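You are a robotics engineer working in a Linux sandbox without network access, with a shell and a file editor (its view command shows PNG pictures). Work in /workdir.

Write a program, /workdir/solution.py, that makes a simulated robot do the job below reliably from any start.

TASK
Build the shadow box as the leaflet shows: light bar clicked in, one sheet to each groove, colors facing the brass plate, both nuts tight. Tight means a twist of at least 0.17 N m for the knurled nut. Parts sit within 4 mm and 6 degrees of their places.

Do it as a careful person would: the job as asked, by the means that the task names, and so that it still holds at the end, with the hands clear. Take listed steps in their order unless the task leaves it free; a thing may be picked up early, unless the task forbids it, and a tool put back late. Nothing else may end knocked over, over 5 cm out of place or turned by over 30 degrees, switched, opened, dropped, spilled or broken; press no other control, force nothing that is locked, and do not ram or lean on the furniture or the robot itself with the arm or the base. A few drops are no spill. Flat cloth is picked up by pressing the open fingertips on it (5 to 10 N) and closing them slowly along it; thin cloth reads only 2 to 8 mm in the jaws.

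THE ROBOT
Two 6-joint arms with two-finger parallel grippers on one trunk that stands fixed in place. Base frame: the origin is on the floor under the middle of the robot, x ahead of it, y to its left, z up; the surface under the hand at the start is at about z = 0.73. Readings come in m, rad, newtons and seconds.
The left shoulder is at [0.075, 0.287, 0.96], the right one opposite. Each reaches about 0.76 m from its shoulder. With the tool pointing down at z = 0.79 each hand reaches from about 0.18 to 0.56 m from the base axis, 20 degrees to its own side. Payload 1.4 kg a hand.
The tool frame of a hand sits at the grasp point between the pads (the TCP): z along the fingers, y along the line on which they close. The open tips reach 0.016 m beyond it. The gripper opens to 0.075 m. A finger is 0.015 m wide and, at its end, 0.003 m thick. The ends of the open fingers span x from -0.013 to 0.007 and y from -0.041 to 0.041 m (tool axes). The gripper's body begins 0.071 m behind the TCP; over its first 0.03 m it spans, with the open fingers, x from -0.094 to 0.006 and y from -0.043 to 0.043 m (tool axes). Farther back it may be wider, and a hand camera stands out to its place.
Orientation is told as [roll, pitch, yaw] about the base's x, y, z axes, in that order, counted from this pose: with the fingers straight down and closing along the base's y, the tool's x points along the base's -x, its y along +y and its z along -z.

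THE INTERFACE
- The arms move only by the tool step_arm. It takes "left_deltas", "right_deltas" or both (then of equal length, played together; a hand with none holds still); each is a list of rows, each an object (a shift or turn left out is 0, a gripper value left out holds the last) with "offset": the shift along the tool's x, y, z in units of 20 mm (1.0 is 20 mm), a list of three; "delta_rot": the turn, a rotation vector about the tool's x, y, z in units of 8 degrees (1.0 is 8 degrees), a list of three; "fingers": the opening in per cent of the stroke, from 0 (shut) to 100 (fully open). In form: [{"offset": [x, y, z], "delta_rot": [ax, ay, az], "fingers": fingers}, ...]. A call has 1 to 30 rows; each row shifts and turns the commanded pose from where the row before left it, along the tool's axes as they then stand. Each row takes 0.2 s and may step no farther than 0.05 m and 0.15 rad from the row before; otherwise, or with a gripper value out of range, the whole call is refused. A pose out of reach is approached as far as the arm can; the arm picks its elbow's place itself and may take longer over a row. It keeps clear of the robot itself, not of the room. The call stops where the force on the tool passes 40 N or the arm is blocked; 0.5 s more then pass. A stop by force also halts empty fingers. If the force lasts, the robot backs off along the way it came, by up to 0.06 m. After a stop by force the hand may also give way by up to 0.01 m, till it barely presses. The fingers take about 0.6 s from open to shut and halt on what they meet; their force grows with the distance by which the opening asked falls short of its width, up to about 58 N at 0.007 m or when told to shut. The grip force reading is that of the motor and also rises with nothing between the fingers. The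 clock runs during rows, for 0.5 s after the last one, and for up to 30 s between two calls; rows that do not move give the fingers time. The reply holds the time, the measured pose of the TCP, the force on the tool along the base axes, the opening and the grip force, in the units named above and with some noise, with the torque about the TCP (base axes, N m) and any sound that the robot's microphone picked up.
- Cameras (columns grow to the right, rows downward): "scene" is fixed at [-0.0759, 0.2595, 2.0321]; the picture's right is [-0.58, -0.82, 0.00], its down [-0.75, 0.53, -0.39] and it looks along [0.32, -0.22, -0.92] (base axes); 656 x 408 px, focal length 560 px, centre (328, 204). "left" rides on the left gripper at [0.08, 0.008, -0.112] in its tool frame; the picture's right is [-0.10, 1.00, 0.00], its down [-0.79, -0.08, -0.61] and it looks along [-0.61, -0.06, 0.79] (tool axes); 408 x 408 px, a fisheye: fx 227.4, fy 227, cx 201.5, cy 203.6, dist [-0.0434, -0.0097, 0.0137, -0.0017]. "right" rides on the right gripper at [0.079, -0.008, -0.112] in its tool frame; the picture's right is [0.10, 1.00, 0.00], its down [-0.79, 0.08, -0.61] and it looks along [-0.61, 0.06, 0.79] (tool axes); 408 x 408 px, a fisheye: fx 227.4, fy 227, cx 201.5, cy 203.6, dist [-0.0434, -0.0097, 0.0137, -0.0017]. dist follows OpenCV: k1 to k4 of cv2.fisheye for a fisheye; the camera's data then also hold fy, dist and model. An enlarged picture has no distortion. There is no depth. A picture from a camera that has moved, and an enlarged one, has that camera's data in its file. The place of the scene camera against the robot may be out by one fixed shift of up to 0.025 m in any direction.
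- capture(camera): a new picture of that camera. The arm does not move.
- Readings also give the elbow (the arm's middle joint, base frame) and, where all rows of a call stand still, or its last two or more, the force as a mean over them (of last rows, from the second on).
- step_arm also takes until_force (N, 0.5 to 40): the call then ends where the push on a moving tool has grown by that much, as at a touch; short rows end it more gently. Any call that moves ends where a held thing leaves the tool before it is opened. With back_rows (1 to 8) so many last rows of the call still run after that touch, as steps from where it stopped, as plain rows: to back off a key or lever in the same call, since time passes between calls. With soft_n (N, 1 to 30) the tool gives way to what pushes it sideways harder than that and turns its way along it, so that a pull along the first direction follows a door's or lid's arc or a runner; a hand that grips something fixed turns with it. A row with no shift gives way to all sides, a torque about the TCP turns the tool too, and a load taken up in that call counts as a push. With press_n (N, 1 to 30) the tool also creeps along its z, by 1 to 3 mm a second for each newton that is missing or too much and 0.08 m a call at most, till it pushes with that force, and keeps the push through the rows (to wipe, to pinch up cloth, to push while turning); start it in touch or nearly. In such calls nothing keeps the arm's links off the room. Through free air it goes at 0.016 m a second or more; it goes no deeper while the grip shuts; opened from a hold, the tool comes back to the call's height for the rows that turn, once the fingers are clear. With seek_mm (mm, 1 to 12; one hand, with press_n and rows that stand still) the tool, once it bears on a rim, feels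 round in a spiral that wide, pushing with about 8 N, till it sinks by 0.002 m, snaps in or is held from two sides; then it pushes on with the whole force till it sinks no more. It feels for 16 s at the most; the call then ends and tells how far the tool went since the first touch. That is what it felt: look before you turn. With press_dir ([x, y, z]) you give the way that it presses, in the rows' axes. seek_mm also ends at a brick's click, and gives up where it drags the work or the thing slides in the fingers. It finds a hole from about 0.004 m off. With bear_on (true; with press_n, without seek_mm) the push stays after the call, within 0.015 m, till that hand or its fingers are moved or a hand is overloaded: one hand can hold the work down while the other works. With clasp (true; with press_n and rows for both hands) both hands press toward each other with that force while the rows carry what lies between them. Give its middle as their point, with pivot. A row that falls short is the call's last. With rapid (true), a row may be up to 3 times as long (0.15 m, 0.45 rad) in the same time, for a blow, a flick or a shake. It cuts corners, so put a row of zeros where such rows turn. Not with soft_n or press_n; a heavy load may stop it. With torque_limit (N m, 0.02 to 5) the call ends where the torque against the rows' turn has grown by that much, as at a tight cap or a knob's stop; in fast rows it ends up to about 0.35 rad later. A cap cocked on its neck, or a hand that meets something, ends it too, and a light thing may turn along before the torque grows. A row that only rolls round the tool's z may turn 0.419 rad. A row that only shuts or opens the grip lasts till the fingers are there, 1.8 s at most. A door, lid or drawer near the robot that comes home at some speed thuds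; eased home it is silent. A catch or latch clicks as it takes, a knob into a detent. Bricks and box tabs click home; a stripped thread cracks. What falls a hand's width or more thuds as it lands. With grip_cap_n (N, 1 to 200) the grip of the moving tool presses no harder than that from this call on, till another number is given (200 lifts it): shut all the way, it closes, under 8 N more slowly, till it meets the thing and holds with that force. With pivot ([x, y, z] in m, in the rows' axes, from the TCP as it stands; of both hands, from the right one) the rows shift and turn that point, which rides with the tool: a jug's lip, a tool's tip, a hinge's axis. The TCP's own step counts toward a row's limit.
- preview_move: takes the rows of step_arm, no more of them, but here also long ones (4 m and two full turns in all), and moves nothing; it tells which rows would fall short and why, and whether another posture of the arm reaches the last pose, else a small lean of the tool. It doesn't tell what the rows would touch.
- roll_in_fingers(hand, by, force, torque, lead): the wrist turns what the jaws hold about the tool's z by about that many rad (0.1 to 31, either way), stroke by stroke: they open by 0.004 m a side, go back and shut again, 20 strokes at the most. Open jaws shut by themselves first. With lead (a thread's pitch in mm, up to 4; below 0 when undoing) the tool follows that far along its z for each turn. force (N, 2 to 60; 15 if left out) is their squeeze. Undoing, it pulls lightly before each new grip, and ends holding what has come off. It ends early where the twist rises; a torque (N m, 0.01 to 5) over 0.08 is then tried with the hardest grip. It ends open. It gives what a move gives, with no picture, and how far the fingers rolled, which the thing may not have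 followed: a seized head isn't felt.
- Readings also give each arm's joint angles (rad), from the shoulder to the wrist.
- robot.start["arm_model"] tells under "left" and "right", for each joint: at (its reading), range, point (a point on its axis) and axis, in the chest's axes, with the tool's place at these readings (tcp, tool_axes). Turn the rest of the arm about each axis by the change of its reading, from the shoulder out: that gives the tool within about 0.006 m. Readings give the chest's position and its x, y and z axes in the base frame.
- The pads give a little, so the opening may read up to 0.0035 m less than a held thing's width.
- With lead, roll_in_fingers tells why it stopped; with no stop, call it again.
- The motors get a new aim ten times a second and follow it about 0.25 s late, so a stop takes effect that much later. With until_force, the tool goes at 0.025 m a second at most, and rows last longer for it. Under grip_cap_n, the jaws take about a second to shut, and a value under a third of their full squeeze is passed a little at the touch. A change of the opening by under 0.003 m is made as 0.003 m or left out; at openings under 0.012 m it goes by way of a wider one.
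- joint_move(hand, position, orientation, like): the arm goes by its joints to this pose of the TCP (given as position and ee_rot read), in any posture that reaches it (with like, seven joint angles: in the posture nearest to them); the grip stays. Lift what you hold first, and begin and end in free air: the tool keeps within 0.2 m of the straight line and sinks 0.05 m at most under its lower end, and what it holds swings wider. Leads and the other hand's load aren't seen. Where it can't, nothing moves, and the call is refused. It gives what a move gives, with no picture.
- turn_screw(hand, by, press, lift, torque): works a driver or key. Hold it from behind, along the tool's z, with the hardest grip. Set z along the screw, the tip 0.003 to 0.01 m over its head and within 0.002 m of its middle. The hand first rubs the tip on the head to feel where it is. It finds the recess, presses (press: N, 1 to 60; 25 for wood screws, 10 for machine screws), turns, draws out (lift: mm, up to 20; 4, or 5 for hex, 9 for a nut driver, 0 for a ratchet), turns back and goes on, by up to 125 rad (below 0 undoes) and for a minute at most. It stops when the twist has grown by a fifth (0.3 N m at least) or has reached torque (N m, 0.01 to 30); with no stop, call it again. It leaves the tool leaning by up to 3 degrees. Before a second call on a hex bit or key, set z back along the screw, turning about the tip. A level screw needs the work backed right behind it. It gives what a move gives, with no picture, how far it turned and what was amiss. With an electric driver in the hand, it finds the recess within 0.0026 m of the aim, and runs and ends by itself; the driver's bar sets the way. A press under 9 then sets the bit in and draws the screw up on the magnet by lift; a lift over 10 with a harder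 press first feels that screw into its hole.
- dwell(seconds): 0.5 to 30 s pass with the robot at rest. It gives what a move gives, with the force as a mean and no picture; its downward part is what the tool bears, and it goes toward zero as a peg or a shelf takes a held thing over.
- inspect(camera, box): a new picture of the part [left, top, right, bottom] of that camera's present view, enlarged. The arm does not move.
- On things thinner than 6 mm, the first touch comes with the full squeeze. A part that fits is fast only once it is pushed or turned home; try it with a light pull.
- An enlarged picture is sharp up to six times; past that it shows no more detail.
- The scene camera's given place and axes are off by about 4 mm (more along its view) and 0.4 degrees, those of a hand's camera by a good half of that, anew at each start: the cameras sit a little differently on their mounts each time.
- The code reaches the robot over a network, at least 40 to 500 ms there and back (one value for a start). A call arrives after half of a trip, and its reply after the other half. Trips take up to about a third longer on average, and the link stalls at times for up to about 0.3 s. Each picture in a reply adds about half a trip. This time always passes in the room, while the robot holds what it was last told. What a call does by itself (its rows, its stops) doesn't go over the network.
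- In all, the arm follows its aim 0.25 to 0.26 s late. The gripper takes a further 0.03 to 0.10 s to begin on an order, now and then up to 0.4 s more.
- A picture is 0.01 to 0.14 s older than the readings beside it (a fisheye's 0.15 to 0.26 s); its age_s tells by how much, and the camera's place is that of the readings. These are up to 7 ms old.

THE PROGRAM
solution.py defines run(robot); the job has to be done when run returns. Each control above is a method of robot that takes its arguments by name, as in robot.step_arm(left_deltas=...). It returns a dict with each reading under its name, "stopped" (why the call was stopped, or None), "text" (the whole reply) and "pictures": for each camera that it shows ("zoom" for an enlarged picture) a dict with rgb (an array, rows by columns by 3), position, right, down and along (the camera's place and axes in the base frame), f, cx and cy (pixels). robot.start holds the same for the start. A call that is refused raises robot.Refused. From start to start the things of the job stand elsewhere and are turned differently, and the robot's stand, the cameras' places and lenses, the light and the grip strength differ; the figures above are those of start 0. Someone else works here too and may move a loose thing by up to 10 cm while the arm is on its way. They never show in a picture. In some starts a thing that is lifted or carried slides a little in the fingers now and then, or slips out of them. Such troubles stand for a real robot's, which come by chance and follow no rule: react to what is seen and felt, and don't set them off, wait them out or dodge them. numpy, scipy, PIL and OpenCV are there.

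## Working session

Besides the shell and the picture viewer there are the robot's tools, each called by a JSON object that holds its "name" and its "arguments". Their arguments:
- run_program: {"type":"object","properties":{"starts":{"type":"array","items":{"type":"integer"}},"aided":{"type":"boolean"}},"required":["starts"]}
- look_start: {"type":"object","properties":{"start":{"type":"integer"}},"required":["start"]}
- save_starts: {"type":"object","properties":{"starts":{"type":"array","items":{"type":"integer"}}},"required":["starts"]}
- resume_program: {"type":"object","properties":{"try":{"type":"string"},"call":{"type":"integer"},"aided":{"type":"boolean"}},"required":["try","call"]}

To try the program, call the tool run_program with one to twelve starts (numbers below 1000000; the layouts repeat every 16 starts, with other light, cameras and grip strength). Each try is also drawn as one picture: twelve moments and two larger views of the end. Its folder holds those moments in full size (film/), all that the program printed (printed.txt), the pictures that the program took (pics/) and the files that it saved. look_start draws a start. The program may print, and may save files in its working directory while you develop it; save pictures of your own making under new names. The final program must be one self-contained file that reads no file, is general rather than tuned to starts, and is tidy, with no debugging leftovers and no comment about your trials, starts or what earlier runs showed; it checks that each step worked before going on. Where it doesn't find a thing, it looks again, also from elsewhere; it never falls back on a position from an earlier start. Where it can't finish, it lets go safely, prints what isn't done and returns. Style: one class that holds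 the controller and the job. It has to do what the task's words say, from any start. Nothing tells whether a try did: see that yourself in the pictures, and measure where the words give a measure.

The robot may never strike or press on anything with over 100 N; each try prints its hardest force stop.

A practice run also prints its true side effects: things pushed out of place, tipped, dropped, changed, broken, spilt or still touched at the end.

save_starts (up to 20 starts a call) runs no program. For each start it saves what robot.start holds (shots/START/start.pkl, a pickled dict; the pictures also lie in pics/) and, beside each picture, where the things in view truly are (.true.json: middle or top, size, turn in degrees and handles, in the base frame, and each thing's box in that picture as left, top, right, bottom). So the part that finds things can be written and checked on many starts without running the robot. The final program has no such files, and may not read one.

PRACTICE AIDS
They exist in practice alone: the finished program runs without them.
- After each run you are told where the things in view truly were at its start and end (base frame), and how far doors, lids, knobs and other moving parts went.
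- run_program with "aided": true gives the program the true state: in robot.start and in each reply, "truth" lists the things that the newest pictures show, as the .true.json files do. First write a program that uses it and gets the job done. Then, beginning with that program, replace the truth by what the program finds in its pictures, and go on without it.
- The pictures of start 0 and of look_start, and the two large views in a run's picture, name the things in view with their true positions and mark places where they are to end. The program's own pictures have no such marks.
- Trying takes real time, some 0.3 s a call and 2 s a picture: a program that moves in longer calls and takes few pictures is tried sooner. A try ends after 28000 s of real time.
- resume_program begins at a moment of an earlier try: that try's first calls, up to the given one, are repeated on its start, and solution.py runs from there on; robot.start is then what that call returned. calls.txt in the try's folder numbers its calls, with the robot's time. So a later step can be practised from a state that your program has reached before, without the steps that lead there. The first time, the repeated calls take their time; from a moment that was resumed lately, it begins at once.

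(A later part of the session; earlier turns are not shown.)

```bash
cd /workdir && cat src/e_motion.py src/f_plan.py
```

```text
    # ------------------------------------------------------------ moving

    def joints_for(self, hand, pose):
        """The readings at which the tool truly stands at this pose."""
        errors, base = self.arms[hand].errors, frame(shoulder(hand))
        plain = base @ inverse(base @ nudge(errors[BASE])) @ pose @ inverse(nudge(errors[REST]))
        joints = solve(hand, plain) - errors[ZERO]
        return joints - errors[SAG] * gravity_torques(*chain(hand, joints))

    def reaches(self, hand, pose, room):
        return joint_room(self.joints_for(hand, pose)) > room

    def rows_to(self, hand, aim):
        arm = self.arms[hand]
        step = twist_of(inverse(arm.aim) @ aim)
        count = int(max(np.linalg.norm(step[:3]) / 0.049, np.linalg.norm(step[3:]) / 0.148)) + 1
        arm.aim = aim
        return [{"offset": list(turn(-step[3:] * k / count) @ step[:3] / count / 0.02),
                 "delta_rot": list(step[3:] / count / (8 * DEG))} for k in range(count)]

    def play(self, hand, path, free=True, push=(0, 0, 0), **limits):
        """Passes through joint readings, one a row, leading the soft joints by what they lag."""
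        arm, rows = self.arms[hand], []
        start = arm.joints
        if free:
            arm.wish, arm.way = start, np.zeros(6)
        for count, joints in enumerate([*path, path[-1]]):
            arm.way, arm.wish = (arm.way + (joints - arm.wish) / 0.002).clip(-1, 1), joints
            strain = screws(hand, joints)[:3].T @ push / STIFFNESS * min((count + 1) / len(path), 1)
            aim = joints + lag_terms(hand, joints, arm.way) @ arm.lag + strain
            rows += self.rows_to(hand, chain(hand, aim.clip(JOINT_LOW - 0.05, JOINT_HIGH - 0.005))[2])
        for k in range(0, len(rows), 30):
            self.note(self.robot.step_arm(**{hand + "_deltas": rows[k:k + 30]}, **limits))
            if self.reply["stopped"] or "out of reach" in self.reply["text"]:
                self.lose_aim(hand)
                raise Setback(f"the {hand} arm has stopped: {self.reply['stopped'] or 'out of reach'}")
        if free:
            self.learn_lag(hand, np.linalg.norm(arm.joints - start))

    def lose_aim(self, hand):
        """The robot has cut a move short, and aims the arm at about where it stands."""
        arm = self.arms[hand]
        arm.aim, arm.wish, arm.way = arm.read, arm.joints, np.zeros(6)
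        self.unlearn(hand, OFFSET, 0.0, 2 * LAG_SPREAD[OFFSET])
        if not self.reply["stopped"]:
            arm.aim = chain(hand, arm.joints + lag_terms(hand, arm.joints, arm.way) @ arm.lag)[2]

    def unlearn(self, hand, terms, value, doubt):
        arm, terms = self.arms[hand], np.arange(len(LAG_SPREAD))[terms]
        arm.lag[terms] = value
        arm.trust[terms] = arm.trust[:, terms] = 0
        arm.trust[terms, terms] = doubt ** 2

    def learn_lag(self, hand, way_gone):
        """Each joint that has just slid shows how far it lags."""
        arm = self.arms[hand]
        slid = abs(arm.way) == 1
        terms = lag_terms(hand, arm.joints, arm.way)[slid]
        surprise = (solve(hand, arm.aim) - arm.joints)[slid] - terms @ arm.lag
        scatter = terms[:, OFFSET] * AIM_SCATTER
        arm.trust += np.diag(LAG_DRIFT ** 2) * (0.2 + min(way_gone / 0.3, 2))
        expected = terms @ arm.trust @ terms.T + scatter @ scatter.T + np.eye(slid.sum()) * 0.0012 ** 2
        expected *= max(1, surprise @ np.linalg.solve(expected, surprise) / 15)
        gain = np.linalg.solve(expected, terms @ arm.trust).T
        arm.lag += gain @ surprise
        arm.trust -= gain @ terms @ arm.trust

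    def glide(self, hand, *poses, pace=0.012, free=True, **options):
        """Moves the tool along straight lines; in contact it goes on from where it was told to be."""
        arm, path = self.arms[hand], []
        last = self.true_tool(hand, arm.joints if free else arm.wish)[0]
        for pose in poses:
            step = twist_of(inverse(last) @ pose)
            length = max(np.linalg.norm(step[:3]), 0.25 * np.linalg.norm(step[3:]), 1e-6)
            shares = np.linspace(0, 1, int(length / pace) + 2)[1:]
            if free and pose is poses[-1]:
                easing = 1 - np.array([6, 3, 1.2, 0.3]) * MM / length
                shares = np.union1d(shares, easing[easing > 1 - shares[0]])
            path += [self.joints_for(hand, between(last, pose, share)) for share in shares]
            last = pose
        self.play(hand, path, free, **options)

    def swing(self, hand, *postures, pace=0.1):
        """Moves by the joints, starting and ending each leg gently."""
        path = [self.arms[hand].joints]
        for goal in postures:
            count = int(np.linalg.norm(goal - path[-1]) / pace) + 3
            speeds = np.minimum(np.minimum(np.arange(count) + 1, count - np.arange(count)), 3)
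            path += list(path[-1] + np.outer(np.cumsum(speeds) / speeds.sum(), goal - path[-1]))
        self.play(hand, path[1:])

    def grip(self, hand, gap, **options):
        rows = [{"fingers": float(np.clip(gap / 0.075 * 100, 0, 100))}]
        self.note(self.robot.step_arm(**{hand + "_deltas": rows}, **options))
        return self.arms[hand].gap

    # ------------------------------------------------------------ keeping clear

    def things(self):
        """The shapes of both hands and of all parts."""
        forms = {hand: hand_shape(round(arm.gap / MM)) for hand, arm in self.arms.items()}
        forms.update({name: part.form for name, part in self.parts.items()
                      if not self.missing & {name, part.parent}})
        return forms

    def load(self, bearer):
        """The parts that a hand or a part is known to bear."""
        return [name for name, part in self.parts.items()
                if part.parent == bearer and name not in self.missing]

    def gauge(self, hand, gap=None, ignore=(), laden=True):
        """A function that tells how much room the arm has, beyond its doubt, at some readings."""
        other, load = OTHER[hand], self.load(hand)
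        links = arm_points(other, self.arms[other].joints)
        unseen = [[(0, -2, 0), (2, 2, TABLE + 0.18)]] * bool(self.missing & set(BASES))
        fixed = np.array([*self.furniture.values(), *unseen, *zip(links - 0.05, links + 0.05)])
        world = [(np.eye(4), fixed)]
        for name, form in self.things().items():
            if name not in (hand, *load, *ignore):
                world.append((inverse(self.where(name)), form.boxes + np.c_[both(0.02 * (name == other))].T))
        body = [hand_shape(round((self.arms[hand].gap if gap is None else gap) / MM)).skin]
        body += [carry(self.parts[name].pose, self.parts[name].form.skin) for name in load if laden]
        body = np.vstack(body)
        margins = np.r_[0.5 * MM + 0.04 * np.linalg.norm(body - TIP, axis=1), np.full(len(links), 0.045)]

        def clearance(joints):
            points = np.vstack([carry(self.true_tool(hand, joints)[0], body), arm_points(hand, joints)])
            upper_arm = np.linspace(shoulder(hand) - 0.04 * Z, chain(hand, joints)[0][2], 6)
            least = min(0.03, cdist(points[:len(body):5], upper_arm).min() - 0.06)
            for back, boxes in world:
                own = carry(back, points)
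                near = outside(own, boxes[:, 0].min(0), boxes[:, 1].max(0)) < margins + least
                if near.any():
                    gaps = outside(own[near, None], boxes[:, 0], boxes[:, 1]).min(1)
                    least = min(least, (gaps - margins[near]).min())
            return least
        return clearance

    def best_pose(self, hand, options, gap=None, ignore=(), spare=0.0):
        """Of options (cost, poses to be reached), the number of the one with the most room."""
        clearance = self.gauge(hand, gap, ignore, laden=False)
        postures = [[self.joints_for(hand, pose) for pose in poses] for _, poses in options]
        costs = [cost + np.exp(-min(map(joint_room, joints)) / (4 * DEG))
                 for (cost, _), joints in zip(options, postures)]
        best, least = None, np.inf
        for number in np.argsort(costs):
            cost = costs[number]
            for joints in postures[number]:
                if cost < least:
                    cost += np.exp((spare - clearance(joints)) / (2 * MM))
            if cost < least:
                best, least = number, cost
        return best, least

    def route(self, hand, goal):
        """Postures that lead to the goal through free air, from a lazily checked road map."""
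        start, clearance = self.arms[hand].joints, self.gauge(hand)
        ends = [(chain(hand, joints)[2], clearance(joints)) for joints in (start, goal)]

        def free(joints):
            tool = chain(hand, joints)[2]
            needs = [room + 0.15 * np.linalg.norm(tool[:3, 3] - pose[:3, 3]) for pose, room in ends]
            return clearance(joints) > min(12 * MM, *needs) - 1.5 * MM

        nodes, checked = [start, goal], {}
        for count in (0, 20, 60, 200):
            for share in self.rng.uniform(-0.4, 1.4, count).clip(0, 1):
                pose = chain(hand, start + share * (goal - start))[2]
                pose[:3, 3] += Z * self.rng.uniform(0, 0.16) + self.rng.normal(size=3) * self.rng.uniform(0, 0.08)
                joints = solve(hand, pose).clip(JOINT_LOW + 0.05, JOINT_HIGH - 0.05)
                if free(joints):
                    nodes.append(joints)
            lengths = np.linalg.norm(np.array(nodes)[:, None] - nodes, axis=2) + 0.05
            for _ in range(3 * count + 1):
                for (a, b), passable in checked.items():
                    lengths[a, b] *= passable
                before = dijkstra(lengths, indices=1, return_predecessors=True)[1]
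                if before[0] < 0:
                    break
                way = [0]
                while way[-1] != 1:
                    way.append(before[way[-1]])
                for a, b in zip(way, way[1:]):
                    if (a, b) not in checked:
                        steps = np.linspace(nodes[a], nodes[b], int(lengths[a, b] / 0.035) + 2)
                        checked[a, b] = checked[b, a] = all(map(free, self.rng.permutation(steps)))
                    if not checked[a, b]:
                        break
                else:
                    return [nodes[k] for k in way[1:]]
        raise Setback(f"the {hand} arm finds no free way")

    def come_clear(self, hand):
        """Draws a hand that is in among things straight up, as far as it needs and reaches."""
        clearance, start = self.gauge(hand), self.where(hand)
        for height in np.arange(0, 0.16, 0.01):
            joints = self.joints_for(hand, lifted(start, height))
            if clearance(joints) > 0 or joint_room(joints) < 0.05:
                break
        if height > 0:
            self.glide(hand, lifted(start, height))

    def travel(self, hand, pose):
        goal = self.joints_for(hand, pose).clip(JOINT_LOW + 0.02, JOINT_HIGH - 0.02)
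        if self.gauge(hand)(goal) < -0.02:
            raise Setback(f"something is in the {hand} arm's way")
        if abs(goal - self.arms[hand].joints).max() > 0.03:
            self.come_clear(hand)
            self.swing(hand, *self.route(hand, goal))

    def park(self, hand):
        side = HANDS[hand]
        self.travel(hand, frame((0.21, 0.44 * side, 1.02), pointing(40 * DEG * side, 10 * DEG)))

    def park_both(self):
        for hand in HANDS:
            self.park(hand)

    def watch(self, hand, points, yaws):
        """Sets a free hand's camera to see some points, facing one of these ways if it can."""
        arm, options = self.arms[hand], []
        self.grip(hand, 0.075)
        for (rank, yaw), tilt, distance in product(enumerate(yaws), (0, 15, 30, 45), (0.23, 0.29, 0.36)):
            target = arm.mount[:3, 3] + distance * turn(-Y * 22 * DEG) @ Z
            pose = frame(points.mean(0), pointing(yaw * DEG, tilt * DEG)) @ frame(-target)
            if self.reaches(hand, pose, 0):
                hidden = 1 - self.in_sight(points, carry(pose, arm.mount[:3, 3]), hand).mean()
                options.append((5 * hidden + 0.1 * rank + 4 * distance - tilt / 100, [pose]))
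        for _ in range(min(4, len(options))):
            number, cost = self.best_pose(hand, options, spare=0.015)
            with suppress(Setback):
                if cost < 8:
                    self.travel(hand, options.pop(number)[1][0])
                    return True
        return False
```

```bash
cd /workdir && cat src/g_find.py src/h_hold.py
```

```text
    # ------------------------------------------------------------ finding

    def likely_poses(self, picture, form, rest, middle, reach):
        """Poses of a resting shape within reach of a point that suit a picture, best first."""
        step, back = 1.5 * MM, inverse(self.camera(picture["hand"])[0])
        marks, courses, spots, halo = template(form, rest)
        span, rim = int(reach / step), int(np.linalg.norm(marks, axis=1).max() / step) + 8
        grid = (np.moveaxis(np.indices([2 * (span + rim) + 1] * 2), 0, -1) - span - rim) * step

        @lru_cache(maxsize=None)
        def layers(height):
            points = np.dstack([grid, np.full(grid.shape[:2], height * MM)]) + middle
            pixels = project(picture, carry(back, points))
            view, shown = pick(picture["smooth"], pixels), in_picture(picture, pixels, 4)
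            colour = likeness(view, form.colour) if form.colour else 0
            return [layer * shown for layer in (*edge_fields(view), colour)]

        def mean(points, yaw, kinds=repeat(8)):
            cells = np.round(points @ turn(Z * yaw)[:2].T / step).astype(int) + rim
            return sum(layers(round(z / MM))[kind][i:i + 2 * span:2, j:j + 2 * span:2] / len(points)
                       for (i, j), z, kind in zip(cells, points[:, 2], kinds))

        yaws = np.arange(0, 360, 4) * DEG
        scores = np.array([mean(marks, yaw, np.round((courses + yaw) / np.pi * 8).astype(int) % 8)
                           + mean(spots, yaw) - 0.6 * np.max([mean(side, yaw) for side in halo], 0)
                           for yaw in yaws])
        while True:
            k, i, j = np.unravel_index(scores.argmax(), scores.shape)
            yield spot(*middle + np.array([2 * i - span, 2 * j - span, 0]) * step, yaws[k]) @ rest
            alike = abs(np.sin(yaws - yaws[k])) * rim * step < 0.04
            scores[alike, max(i - 5, 0):i + 6, max(j - 5, 0):j + 6] = -1

    def suppose(self, hand, name, pose):
        """Enters a part where a hand's camera shows it, so that it shares that camera's error."""
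        self.put(name, pose, spread(12 if self.parts[name].form is BAR else 4, 4, 0.3, yaw=2.5))
        camera, slopes = self.camera(hand)
        ray, flow = (pose - camera)[:3, 3], adjoint(frame(-pose[:3, 3])) @ slopes
        mixing, index = np.eye(len(self.covariance)), self.parts[name].index
        own = mixing[index:index + 6]
        own += np.vstack([flow[:3] - np.outer(ray / ray[2], flow[2]), np.outer(Z, flow[5])])
        own[:] = adjoint(frame(rotation=pose[:3, :3].T)) @ own
        self.covariance = mixing @ self.covariance @ mixing.T

    def either_way(self, hand, name, pose):
        """The better fit of a part to a close-up: at this pose, or turned half round."""
        self.suppose(hand, name, pose)
        points = self.outline(name, 0.02)
        picture, middle, fits = self.photo(hand, points), frame((points.min(0) + points.max(0)) / 2), []
        for way in (0, np.pi):
            self.suppose(hand, name, middle @ spot(yaw=way) @ inverse(middle) @ pose)
            fits.append(self.match(picture, self.woodwork(name)))
        return max(fits, key=lambda fit: fit.evidence)

    def woodwork(self, base, *but):
        """A part with the wooden parts that it bears."""
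        return [base] + [name for name in self.load(base)
                         if self.parts[name].form.colour == WALNUT and name not in but]

    def ground(self, name, point):
        """The height of the broad top that a part would stand on at a point, and whose it is."""
        tops = [(TABLE, None)]
        for other, form in self.things().items():
            if name in LOOSE and other != name and other in (*BASES, "lid"):
                pose, (low, high) = self.where(other), form.boxes[0]
                if outside(carry(inverse(pose), point)[:2], low[:2], high[:2]) < 0:
                    tops.append((pose[2, 3] + high[2], other))
        return max(tops, key=lambda top: top[0])

    def taken(self, point, but):
        """Tells if some other part is at a point."""
        return any(outside(carry(inverse(self.where(name)), point), *box) < 3 * MM
                   for name, form in self.things().items() if name != but for box in form.boxes)

    def pick_out(self, hand, name, last, reach):
        """Searches a hand's view for a part about its last pose; returns the best fit."""
        form, middle = self.parts[name].form, np.r_[last[:2, 3], self.ground(name, last[:3, 3])[0]]
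        picture = self.photo(hand, None if name in BASES else middle + reach * COMPASS)
        guesses = zip(*[self.likely_poses(picture, form, rest, middle, reach) for rest in form.rests])
        settled, fits = lifted(last, middle[2] - carry(last, form.corners)[:, 2].min()), []
        for poses in islice(linked([[settled]], guesses), 9):
            for pose in poses:
                centre = carry(pose, form.boxes[0].mean(0))
                rise = self.ground(name, centre)[0] - middle[2]
                if name in BASES or not self.taken(centre + rise * Z, name):
                    fits.append(self.either_way(hand, name, lifted(pose, rise)))
            if any(fit.likeness > SURE for fit in fits):
                break
        return max(fits, key=lambda fit: fit.likeness, default=None)

    def hover(self, hand, point, yaw=90, back=0.03):
        """Holds a hand's camera high over a point, as near as the arm gets."""
        self.park(OTHER[hand])
        self.grip(hand, 0)
        for share, height, tilt in product(np.linspace(0, 0.6, 16), (1.0, 0.96), (-8, 2)):
            axes = pointing(-yaw * DEG * HANDS[hand], tilt * DEG)
            place = np.maximum(point + back * axes[:, 0], (0.25, -1, height))
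            pose = frame(place + share * (shoulder(hand) + 0.2 * X - place) * (1, 1, 0), axes)
            if self.reaches(hand, pose, 0.1):
                return self.travel(hand, pose)
        raise Setback(f"the {hand} arm does not reach there")

    def find(self, hand, name):
        """Looks down on a part's last place from several sides, ever more widely."""
        last, pose, parent = self.where(name), self.parts[name].pose, self.parts[name].parent
        for yaw, back, reach in ((90, 0.03, 0.16), (40, 0.03, 0.18), (90, 0.11, 0.26), (0, 0.05, 0.26)):
            with suppress(Setback):
                self.hover(hand, last[:3, 3], yaw, back)
            self.missing.discard(name)
            fit = self.pick_out(hand, name, last, reach)
            if fit and fit.likeness > LIKELY:
                self.adopt(fit)
                bearer = self.ground(name, self.outline(name).mean(0))[1]
                if bearer in TRAYS.values():
                    self.attach(name, bearer, spread(1.5, 1.5, 0.3, yaw=1))
                return
            self.put(name, pose, spread(), parent)
            self.missing.add(name)
        raise Setback(f"the {name} is not to be found")

    def find_front(self, hand, name):
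        """Looks at a long side of a part, which shows which way it faces."""
        pose, (low, high) = self.where(name), self.parts[name].form.boxes[0]
        across, yaw = np.cross(Z, pose[:3, 0]) @ pose[:3, :3], heading(pose) / DEG
        spots = [(low + high) / 2 + (high - low) * (a * X + b * across)
                 for a in (-0.2, 0, 0.2) for b in both(0.52)]
        if not self.watch(hand, carry(pose, spots), np.c_[fan(yaw - 90, 60), fan(yaw + 90, 60)].ravel()):
            raise Setback(f"the front of the {name} is not to be seen", name)
        self.adopt(self.either_way(hand, name, pose))

    def find_trays(self):
        for hand, tray in TRAYS.items():
            if tray in self.missing:
                self.find(hand, tray)
                for name in LOOSE:
                    if name in self.missing and self.parts[name].parent == tray:
                        with suppress(Setback):
                            self.find(hand, name)

    def nearer_hand(self, name):
        """The hand that is nearer to a part, a free one first."""
        y = self.where(name)[1, 3]
        return min(HANDS, key=lambda hand: len(self.load(hand)) - HANDS[hand] * y)

    def find_plinth(self):
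        if "plinth" in self.missing:
            hand = self.nearer_hand("plinth")
            self.find(hand, "plinth")
            self.find_front(hand, "plinth")
            self.park(hand)

    def calibrate(self, hand):
        """Shows a hand the plinth from two sides, which tells how its arm errs."""
        views = 0
        for yaw in (90, 20, 55, 0):
            self.hover(hand, self.where("plinth")[:3, 3], yaw)
            fits = [self.match(self.photo(hand, self.outline("plinth", margin)), ["plinth"])
                    for margin in (0.05, 0.03, 0.01)]
            fit = max(fits, key=lambda fit: fit.likeness)
            if fit.likeness > LIKELY:
                self.adopt(fit)
            views += self.look(hand, "plinth")
            if views == 2:
                return
        raise Setback(f"the {hand} camera does not see the plinth", "plinth")

    def survey(self):
        """Finds all things, first the plinth, whose clear edges show best how the arms err."""
        for hand in HANDS:
            self.sight_fingers(hand)
            self.park(hand)
        self.find("right", "plinth")
        self.calibrate("right")
        self.calibrate("left")
        self.find_trays()
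        x, y, _ = self.middle = np.mean([self.where(tray)[:3, 3] for tray in TRAYS.values()], 0)
        self.furniture["leaflet"] = [(x + 0.225, y - 0.3, 0), (x + 0.5, y + 0.3, 1.0)]
        self.park_both()
        self.find_front(self.nearer_hand("plinth"), "plinth")

    def begin(self, hand, name):
        """Finds what is missing of the things that a step needs, and parks the other hand."""
        self.find_trays()
        self.find_plinth()
        if name in self.missing:
            self.find(hand, name)
        self.park(OTHER[hand])

    def sort_sheets(self, hand):
        """Tells the sheets in a tray apart by their colours."""
        names, misfits = RACKED[hand], []
        self.watch(hand, np.vstack([carry(self.where(name), SHEET_BORDER) for name in names]), fan(0, 45))
        for name in names:
            picture = self.photo(hand, self.outline(name))
            self.see(picture, name)
            camera, points = self.camera(hand)[0], carry(self.where(name), SHEET_BORDER)
            pixels = project(picture, carry(inverse(camera), points))
            shown = self.in_sight(points, camera[:3, 3]) & in_picture(picture, pixels)
            colours = pick(picture["smooth"], pixels[None])[0]
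            misfits.append([-likeness(colours, SHEETS[other])[shown].sum() for other in names])
        order = linear_sum_assignment(misfits)[1]
        self.parts.update(zip([names[k] for k in order], [self.parts[name] for name in names]))

    # ------------------------------------------------------------ taking hold

    def holds(self, hand, name):
        """Tells if the fingers' gap is the part's width, whichever way it is held."""
        form = self.parts[name].form
        closing = self.where(hand)[:3, 1] @ self.where(name)[:3, :3]
        width = np.ptp(form.corners[:, 2]) if abs(closing[2]) > 0.9 else form.width
        return max(width - 3.5 * MM, 0.6 * MM) < self.arms[hand].gap < width + 2 * MM

    def take_hold(self, hand, name, grasp, gap, way=Z):
        """Brings the open fingers round a part, looking twice on the way, and shuts them."""
        self.grip(hand, gap)
        self.travel(hand, frame(0.035 * way) @ self.where(name) @ grasp)
        for height, doubt in ((0.022, 4), (0, 1)):
            self.loosen(name, spread(doubt, doubt, doubt / 4, yaw=doubt / 2))
            if not self.look(hand, name):
                raise Setback(f"the {name} is not where it was", name)
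            self.glide(hand, frame(height * way) @ self.where(name) @ grasp, pace=0.008)
        self.grip(hand, 0)
        if not self.holds(hand, name):
            self.grip(hand, gap)
            raise Setback(f"the fingers have missed the {name}", name)

    def take_over(self, hand, name, grasp):
        """Enters a part as held: the pads have centred and squared it."""
        askew = twist_of(inverse(self.where(hand)) @ self.where(name) @ grasp)
        self.put(name, nudge(askew * (1, 0, 1, 0, 1, 0)) @ inverse(grasp), spread(), hand)
        self.loosen(name, spread(1, 0.3, 1, 0.5, 1.5, 1))
        self.unlearn(hand, WEIGHT, 0.0, 1.0)
        self.relax(hand)

    def attach(self, name, parent, doubt):
        self.put(name, inverse(self.where(parent)) @ self.where(name), doubt, parent)

    def relax(self, hand):
        """Takes the strain out of an arm that has been held back."""
        self.play(hand, [self.arms[hand].joints])

    def rise(self, hand, height):
        """Goes up as far as the arm reaches, and takes a load out from under the robot's shelf."""
        outward = [SHELF_FRONT + 0.035 - self.outline(name)[:, 0].min() for name in self.load(hand)]
        poses = [spot(max([0, *outward]), 0, h) @ self.where(hand)
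                 for h in np.arange(height, 0.015, -0.01)]
        self.glide(hand, next((pose for pose in poses if self.reaches(hand, pose, 0.04)), poses[-1]))

    def take(self, hand, name, plans, gap, height):
        """Picks a part up by the best of some plans (cost, grasp, place); returns the place."""
        self.begin(hand, name)
        here, plinth, held = self.where(name), self.where("plinth"), name in self.load(hand)
        if held:
            plans = [(0, inverse(self.parts[name].pose), place) for _, _, place in plans]
        options = [(cost, [pose @ grasp for pose in (here, lifted(here, 0.035), plinth @ place,
                                                     lifted(plinth @ place, height))][2 * held:])
                   for cost, grasp, place in plans]
        _, grasp, place = plans[self.best_pose(hand, options, gap - 6 * MM, [name])[0]]
        if not held:
            self.take_hold(hand, name, grasp, gap)
            self.take_over(hand, name, grasp)
            self.rise(hand, height)
        return place

    # ------------------------------------------------------------ sliding things over the table

    def haul(self, hand, poses):
        """Moves against friction in short legs, each led by the level force that the last took."""
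        arm, last = self.arms[hand], self.where(hand)
        for pose in [*poses, poses[-1]]:
            count = int(np.linalg.norm((pose - last)[:3, 3]) / 0.022) + 1
            for k in range(count):
                give = (screws(hand, arm.joints) / STIFFNESS).T
                load = np.linalg.lstsq(give, arm.wish - arm.joints, rcond=1e-3)[0]
                lead = (give @ (load * (1, 1, 0, 1, 1, 1))).clip(-0.15, 0.15)
                goal = self.joints_for(hand, lifted(between(last, pose, (k + 1) / count), MM))
                self.play(hand, np.linspace(arm.wish, goal + 0.8 * lead, 4)[1:], free=False)
            last = pose

    def drag(self, hand, name, grasp, poses):
        """Pinches a wall of a thing and slides the thing through these poses."""
        gap = self.parts[name].form.width + 5.5 * MM
        self.take_hold(hand, name, grasp, gap)
        self.attach(name, hand, spread(1, 1, 1, 1, 1, 1))
        try:
            self.haul(hand, [pose @ grasp for pose in poses])
        finally:
            pose = self.where(name)
            self.put(name, spot(*pose[:2, 3], TABLE, heading(pose)), spread(5, 5, yaw=4))
            self.relax(hand)
            self.grip(hand, gap)
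        self.rise(hand, 0.035)
        if not self.look(hand, name):
            raise Setback(f"the {name} has not come along", name)

    def face_plinth(self):
        """Turns the plinth's brass plate to the robot, where both hands reach all of it."""
        x, y, _ = self.middle
        goal = spot(max(0.28, x - 0.135), y - np.clip(y, -0.02, 0.02), TABLE, -np.pi / 2)
        for _ in range(5):
            self.find_plinth()
            pose = self.where("plinth")
            angle = wrap(heading(goal) - heading(pose))
            if abs(angle) < 6 * DEG and np.linalg.norm((pose - goal)[:3, 3]) < 0.015:
                return
            plans = []
            for hand in HANDS:
                ways = []
                for side, midway, share in product(both(1), (0.33, 0.36, 0.39, 0.42), (1, 0.5)):
                    grasp = pinch((-20 * side, 50.8, 21.5), np.pi / 2 * (1 - side))
                    poses = [spot(max(midway, x - 0.12), y, TABLE, heading(pose) + share * angle * k)
                             for k in np.linspace(0, 1, 9)] + [goal] * (share == 1)
                    ways.append((1 - share + abs(midway - pose[0, 3]), grasp, poses))
                options = [(cost, [lifted(p @ grasp, 0.01) for p in (lifted(pose, 0.025), pose, *poses)])
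                           for cost, grasp, poses in ways]
                number, cost = self.best_pose(hand, options, 0.028, ["plinth"])
                plans.append((cost, hand, *ways[number][1:]))
            _, hand, grasp, poses = min(plans, key=lambda plan: plan[0])
            self.park(OTHER[hand])
            self.drag(hand, "plinth", grasp, poses)
        raise Setback("the plinth does not turn", "plinth")

    def slide_tray(self, hand, distance):
        """Slides a hand's tray away from the robot by its rim, or toward it."""
        name = TRAYS[hand]
        self.begin(hand, name)
        start = self.where(name)
        goal = spot(distance) @ start
        grasps = [pinch((x, y, 5.5), yaw) for x in (0, -30, 30, -56, 56, -90, 90) for y in both(158.1)
                  for yaw in (0, np.pi)]
        options = [(abs(grasp[0, 3]) * 10 + 0.3 * (carry(start, grasp[:3, 3] * distance)[0] < start[0, 3])
                    + np.exp(-joint_room(self.joints_for(hand, goal @ grasp)) / (4 * DEG)),
                    [start @ grasp, lifted(start @ grasp, 0.035)]) for grasp in grasps]
        grasp = grasps[self.best_pose(hand, options, 9 * MM, [name])[0]]
        try:
            self.drag(hand, name, grasp, [goal])
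        finally:
            self.slid[hand] += (self.where(name) - start)[0, 3]

    def fetch_tray(self, hand, nearest):
        """Brings a tray to where its hand reaches the racks."""
        x = self.where(TRAYS[hand])[0, 3]
        if not nearest - 0.012 < x < 0.425:
            self.slide_tray(hand, np.clip(x, nearest, 0.41) - x)

    def return_trays(self):
        for hand in HANDS:
            while abs(self.slid[hand]) > 0.03:
                self.slide_tray(hand, -self.slid[hand])
        self.park_both()
```

```bash
cd /workdir && cat src/i_seat.py src/j_steps.py src/k_main.py
```

```text
    # ------------------------------------------------------------ setting in

    def foot(self, name):
        corners = self.parts[name].form.corners
        return corners[corners[:, 2] < MM]

    def off_place(self, name, place):
        """How far a part's foot is beside and above its place on the plinth."""
        foot = self.foot(name)
        shifts = carry(inverse(self.where("plinth") @ place) @ self.where(name), foot) - foot
        return np.linalg.norm(shifts[:, :2], axis=1).max(), shifts[:, 2].mean()

    def over(self, name, place, height=0.0):
        """The tool's pose that holds a part over its place on the plinth."""
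        return lifted(self.where("plinth") @ place, height) @ inverse(self.parts[name].pose)

    def sight(self, name, stray):
        """Measures a part against the plinth with all cameras at hand."""
        self.loosen("plinth", spread(1, 1, yaw=0.5))
        middle = carry(self.where(name), self.foot(name)).mean(0)
        about = np.vstack([self.outline(name), middle + 0.06 * np.vstack([COMPASS, Z, -Z])])
        strays = [(name, stray), ("plinth", spread(6, 6, yaw=3))]
        for _ in range(2):
            seen = [self.look(camera, name, *self.woodwork("plinth", name), about=about,
                              strays=strays) for camera in self.cameras]
            if seen[0]:
                return
        raise Setback(f"the {name} is not seen over its place", name, "plinth")

    def sight_load(self, name):
        if not self.holds(self.parts[name].parent, name):
            raise Setback(f"the {name} has slipped from the fingers", name)
        self.loosen(name, spread(0.5, 0.2, 0.5, 0.4, 0.7, 0.3))
        self.sight(name, spread(7, 0.2, 5, 0.5, 4, 3))

    def bring(self, hand, name, place, rim, yaws=()):
        """Carries a part over its place; the other hand may watch it, facing one of the yaws."""
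        poses = [self.over(name, place, rim + height * MM) for height in (35, 30, 25, 20, 15)]
        self.travel(hand, next((p for p in poses if self.reaches(hand, p, 0.06)), poses[-1]))
        self.cameras = [hand]
        if len(yaws):
            foot = carry(lifted(self.where("plinth") @ place, rim + 8 * MM), self.foot(name))
            if self.watch(OTHER[hand], np.vstack(np.linspace(foot, foot.mean(0), 4)[:3]), yaws):
                self.cameras.insert(0, OTHER[hand])
        self.sight_load(name)

    def dab(self, hand, name, place, rim, toe):
        """Tries a part on an opening; a toe goes in first and is drawn to its end of the slot."""
        def tipped(angle, inset, depth):
            tilt = frame(toe - inset * MM * unit(toe)) @ spin(np.cross(Z, unit(toe)) * angle * DEG)
            return lifted(place, rim - depth * MM) @ tilt @ frame(-toe)

        self.glide(hand, self.over(name, tipped(2, 1.5, -3)))
        if self.off_place(name, tipped(2, 1.5, -3))[0] < 1.8 * MM:
            moves = (2, 1.5, 3), (2, -1.5, 3.5), (1, -1.5, 4), (0, 0, 7)
            self.glide(hand, *[self.over(name, tipped(*move)) for move in moves], pace=2 * MM,
                       free=False)
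        return self.off_place(name, place)[1] < max(rim - 4.5 * MM, 2.5 * MM)

    def sink(self, hand, name, place, height):
        """Lowers a part to a height over its place, and tells if it has got there."""
        self.glide(hand, self.over(name, place, height), pace=6 * MM, free=False)
        return self.off_place(name, place)[1] < height + 5 * MM

    def enter(self, hand, name, place, rim, toe=0 * Z, stages=()):
        """Works a part into an opening, whose rim it meets at this height, and on down by stages."""
        for attempt in range(24):
            if attempt % 3 == 0:
                self.glide(hand, self.over(name, place, rim + 8 * MM))
                self.sight_load(name)
            if self.dab(hand, name, place, rim, toe * (-1) ** (attempt // 6)):
                if all(self.sink(hand, name, place, height * MM) for height in stages):
                    return
        raise Setback(f"the {name} does not go in")

    def press(self, hand, name, place, force):
        """Pushes a part down on its place and returns how high above it the part stays."""
        self.sink(hand, name, place, 0)
        self.play(hand, [self.arms[hand].wish] * 3, free=False, push=-force * Z)
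        return self.off_place(name, place)[1]

    def confirm(self, name, place, aside, height):
        beside, above = self.off_place(name, place)
        if beside > aside or above > height:
            raise Setback(f"the {name} is not in its place")

    def let_go(self, hand, name, place, gap, doubt):
        self.relax(hand)
        self.put(name, place, doubt, "plinth")
        self.grip(hand, gap)
        self.unlearn(hand, WEIGHT, 0.0, 0.3)
        self.rise(hand, 0.04)

    def leave(self, hand, name, place, gap, doubt):
        """Lets go of a part that is seen to be home, and sees that it stays there."""
        self.sight_load(name)
        self.confirm(name, place, 10 * MM, 8 * MM)
        self.let_go(hand, name, place, gap, doubt)
        self.sight(name, spread(3, 3, 5, 1, 2, 1))
        self.confirm(name, place, 4 * MM, 2.5 * MM)
        if len(self.cameras) > 1:
            self.park(OTHER[hand])

    def set_down(self, hand, name, place, gap):
        """Stands a part where the other hand reaches it."""
        self.bring(hand, name, place, 0)
        self.glide(hand, self.over(name, place, 5 * MM))
        self.glide(hand, self.over(name, place, -4 * MM), pace=2 * MM, free=False)
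        self.let_go(hand, name, place, gap, spread(2, 2, yaw=2))
        self.park(hand)

    # ------------------------------------------------------------ the leaflet's steps

    def right_bar(self):
        """Takes the bar up from lying on its side, and hands it over with its lamps on top."""
        name = "light bar"
        if not self.load("right"):
            self.find_front("right", name)
        plans = [(tilt / 50 + x / 100, inverse(BAR.rests[1]) @ pinch((x, 0, 1.5), np.pi, tilt * DEG),
                  spot(0, 0, 0.19, -np.pi / 2) @ spin(X * 45 * DEG))
                 for x in (-30, 50) for tilt in (0, 10)]
        self.travel("right", self.over(name, self.take("right", name, plans, 28 * MM, 0.04)))
        grasp = pinch((14, 0, 7), np.pi)
        self.take_hold("left", name, grasp, 20 * MM, self.where(name)[:3, 2])
        self.take_over("left", name, grasp)
        self.grip("right", 32 * MM)
        self.glide("right", self.where("right") @ spot(z=-0.04))
        self.park("right")

    def fit_bar(self):
        name = "light bar"
        if self.parts[name].parent != "left":
            self.begin("right", name)
            if self.parts[name].parent == "wood tray":
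                self.fetch_tray("right", 0)
            if self.where(name)[2, 2] < 0.8:
                self.right_bar()
        hand = "left" if self.load("left") else "right"
        plans = [(tilt / 50 + abs(x) / 500, pinch((x, 0, 7), yaw, tilt * DEG),
                  spot(0, 35 * MM, 22 * MM, way))
                 for x in (-20, 0, 20) for yaw in (0, np.pi) for tilt in (0, 10, 20) for way in (0, np.pi)]
        place = self.take(hand, name, plans, 16 * MM, 0.04)
        self.bring(hand, name, place, 4.5 * MM, fan(45, 30) * HANDS[hand])
        self.enter(hand, name, place, 4.5 * MM, 60 * MM * X)
        for force in (8, 14, 20, 26, 32):
            self.press(hand, name, place, force)
            if "heard" in self.reply["text"]:
                break
        else:
            raise Setback("the light bar has not clicked")
        self.leave(hand, name, place, 14 * MM, spread(0.3, 0.3, 1))

    def take_side(self, hand, name, places):
        side = HANDS[hand]
        plans = [(abs(tilt) / 40 + k / 10, pinch((0, 21 * side, 110), 90 * DEG * side, tilt * DEG), place)
                 for tilt in (-10, 0, 10, 20, 30) for k, place in enumerate(places)]
        return self.take(hand, name, plans, 26 * MM, 0.05)

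    def fit_side(self, hand):
        name, side = hand + " side", HANDS[hand]
        if hand == "right" and self.parts[name].parent in ("paper tray", "left"):
            halts = [spot(x * MM, y * MM, 26 * MM, -np.pi / 2) for x, y in ((0, 0), (0, -30), (-15, -40))]
            self.set_down("left", name, self.take_side("left", name, halts), 26 * MM)
        place = self.take_side(hand, name, [spot(-78.25 * MM * side, 0, 8 * MM, np.pi / 2 * (1 - side))])
        self.bring(hand, name, place, 18 * MM, fan(60, 60) * side)
        self.enter(hand, name, place, 18 * MM, -50 * MM * side * Y, [4])
        for force in (4, 10, 20):
            if self.press(hand, name, place, force) < 1.5 * MM:
                break
        self.leave(hand, name, place, 21 * MM, spread(0.3, 0.3, 0.3, 0.2, 0.7, 0.2))

    def sort_trays(self):
        for hand, nearest in (("left", 0.345), ("right", 0)):
            self.begin(hand, TRAYS[hand])
            self.fetch_tray(hand, nearest)
            self.sort_sheets(hand)

    def fit_sheet(self, name):
        hand = "left" if name in RACKED["left"] else "right"
        place = spot(0, (3 - list(SHEETS).index(name)) * 14 * MM, 26 * MM)
        plans = [(abs(x) / 500 + tilt / 200, pinch((x, 0, 100), np.pi / 2 * (1 - HANDS[hand]), tilt * DEG), place)
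                 for x in (-30, -15, 0, 15, 30) for tilt in range(0, 41, 5)]
        self.take(hand, name, plans, 20 * MM, 0.122)
        self.bring(hand, name, place, 114 * MM, np.r_[fan(35, 30), fan(130, 15)] * HANDS[hand])
        self.enter(hand, name, place, 114 * MM, stages=[98, 75, 1])
        self.leave(hand, name, place, 7 * MM, spread(2, 0.5, 0.5, 0.3, 0.3, 0.3))

    def fit_lid(self):
        hand, name = "right", "lid"
        plans = [(abs(yaw % 180 - 90) / -300 + tilt / 30, pinch((0, 0, 21), yaw * DEG, tilt * DEG),
                  spot(z=140 * MM, yaw=way))
                 for yaw in range(0, 360, 15) for tilt in (0, 10) for way in (0, np.pi)]
        place = self.take(hand, name, plans, 36 * MM, 0.05)
        self.bring(hand, name, place, 27 * MM, fan(-60, 60))
        self.enter(hand, name, place, 27 * MM, stages=[12])
        self.press(hand, name, place, 3)
        self.leave(hand, name, place, 34 * MM, spread(0.5, 0.5, 0.3, 0.2, 0.2, 0.3))

    def take_nut(self, hand, name, targets, yaws):
        """Picks a nut up, to be held over one of the targets with the hand turned one of these ways."""
        self.begin(hand, name)
        here, plinth = heading(self.where(name)), heading(self.where("plinth"))
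        plans = [(0.1 * k, pinch((0, 0, 3), first * DEG - here),
                  spot(*np.array(target) * MM, 152 * MM, (last - first) * DEG + here - plinth))
                 for first in range(-90, 91, 15) for k, last in enumerate(yaws) for target in targets]
        return self.take(hand, name, plans, 32 * MM, 0.04)

    def start_nut(self, hand):
        """Slips a nut over a rod, down to where the thread begins."""
        name, side = NUTS[hand], HANDS[hand]
        if hand == "left" and self.parts[name].parent in (None, "wood tray", "right"):
            halt = self.take_nut("right", name, [(-35, -35), (0, -42)], (60, 45, 75, 90))
            self.set_down("right", name, halt, 32 * MM)
        place = self.take_nut(hand, name, [(-99 * side, 0)], -side * np.array([45, 30, 60]))
        self.bring(hand, name, place, 15 * MM)
        self.enter(hand, name, place, 15 * MM)
        self.press(hand, name, place, 0)
        self.relax(hand)
        self.put(name, lifted(place, 6 * MM), spread(0.3, 0.3, 1), "plinth")
        self.grip(hand, 38 * MM)

    def round_nut(self, name, yaw):
        return frame(self.where(name)[:3, 3]) @ pinch((0, 0, 4), yaw)

    def sweep(self, hand, name):
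        """The hand's turns, clockwise, for the longest stroke that it can make on a nut."""
        yaws = np.arange(105, -106, -7.5) * DEG - HANDS[hand] * 45 * DEG
        fine = [self.reaches(hand, self.round_nut(name, yaw), 0.06) for yaw in yaws]
        return max(np.split(yaws, np.flatnonzero(np.diff(fine)) + 1)[not fine[0]::2], key=len)

    def wind_back(self, hand, name, yaw):
        """Turns the open hand round a nut for a new stroke; returns the nut's height over the lid."""
        now = heading(self.where(hand) @ frame(rotation=DOWN))
        now += 2 * np.pi * round((yaw - now - np.pi / 2) / (2 * np.pi))
        turns = np.linspace(now, yaw, int(abs(yaw - now) / 0.135) + 2)[1:]
        self.glide(hand, *[self.round_nut(name, a) for a in turns], pace=0.05)
        self.sight_nut(hand, name)
        self.glide(hand, self.round_nut(name, yaw))
        return self.parts[name].pose[2, 3] - self.parts["lid"].pose[2, 3] - 12 * MM

    def sight_nut(self, hand, name):
        """Measures a nut on its rod, if it can be against the box."""
        self.loosen("plinth", spread(1.5, 1.5, yaw=1))
        self.loosen(name, spread(z=0.4))
        picture = self.photo(hand, carry(self.where(name), 5 * NUT.corners))
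        if not any(self.see(picture, name, *others, strays=[("plinth", spread(6, 6, yaw=3))])
                   for others in (self.woodwork("plinth"), [])):
            raise Setback(f"the {name} is not seen on its rod", "plinth")

    def stroke(self, hand, name, yaws):
        """Turns a nut on; returns the angle after which it was tight, if it was."""
        self.grip(hand, 0)
        start, tight = self.where(hand), False
        if self.holds(hand, name):
            try:
                self.glide(hand, *[self.round_nut(name, yaw) for yaw in yaws], pace=0.05,
                           free=False, torque_limit=0.25)
            except Setback:
                tight = "torque" in self.reply["stopped"]
        angle = (heading(start) - heading(self.where(hand)) + 0.5) % (2 * np.pi) - 0.5
        self.relax(hand)
        self.grip(hand, 38 * MM)
        self.parts[name].pose = lifted(self.parts[name].pose, -angle / (2 * np.pi) * MM)
        return angle if tight else np.inf

    def screw(self, hand, slack=None):
        """Turns a nut till it is tight or, given a slack, till it stands so high over the lid."""
        name = NUTS[hand]
        self.begin(hand, name)
        yaws = self.sweep(hand, name)
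        if np.linalg.norm((self.where(hand) - self.round_nut(name, 0))[:3, 3]) > 8 * MM:
            self.grip(hand, 38 * MM)
            self.travel(hand, lifted(self.round_nut(name, yaws[0]), 0.025))
            self.sight_nut(hand, name)
        for _ in range(int(70 / (yaws[0] - yaws[-1]))):
            height = self.wind_back(hand, name, yaws[0])
            if slack and height < slack or self.stroke(hand, name, yaws) < 0.5 and height < 1.5 * MM:
                self.rise(hand, 0.03)
                return
        raise Setback(f"the {name} does not come tight")

    # ------------------------------------------------------------ the whole job

    def steps(self):
        return [("find the parts", self.survey),
                ("turn the plinth", self.face_plinth),
                ("click in the light bar", self.fit_bar),
                *[(f"set in the {hand} side", partial(self.fit_side, hand)) for hand in ("right", "left")],
                ("tell the sheets apart", self.sort_trays),
                *[(f"slide in the {name}", partial(self.fit_sheet, name)) for name in SHEETS],
                ("put on the lid", self.fit_lid),
                ("start the right nut", partial(self.start_nut, "right")),
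                ("run down the right nut", partial(self.screw, "right", 1.8 * MM)),
                ("start the left nut", partial(self.start_nut, "left")),
                ("tighten the left nut", partial(self.screw, "left")),
                ("tighten the right nut", partial(self.screw, "right")),
                ("check the left nut", partial(self.screw, "left")),
                ("put the trays back", self.return_trays)]

    def recover(self, lost):
        """Notes what has to be looked for again after a setback."""
        for hand in HANDS:
            self.relax(hand)
            for name in self.load(hand):
                if not self.holds(hand, name):
                    self.attach(name, None, spread())
                    lost += (name,)
        for name in lost:
            parent = self.parts[name].parent
            if parent in BASES:
                self.missing.add(parent)
            if parent is None or name in LOOSE and parent in TRAYS.values():
                self.missing.add(name)

    def attempt(self, step):
        """Tries a step a few times, and tells if it has worked."""
        lost = None
        for _ in range(5):
            try:
                if lost is not None:
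                    self.recover(lost)
                step()
                return True
            except Setback as setback:
                print(f"Setback: {setback}.")
                lost = setback.lost
        return False

    def run(self):
        steps = self.steps()
        while steps and self.attempt(steps[0][1]):
            steps.pop(0)
        if steps:
            print("Not done: " + ", ".join(title for title, _ in steps) + ".")
        else:
            print("The shadow box is built.")


def run(robot):
    ShadowBoxJob(robot).run()
```

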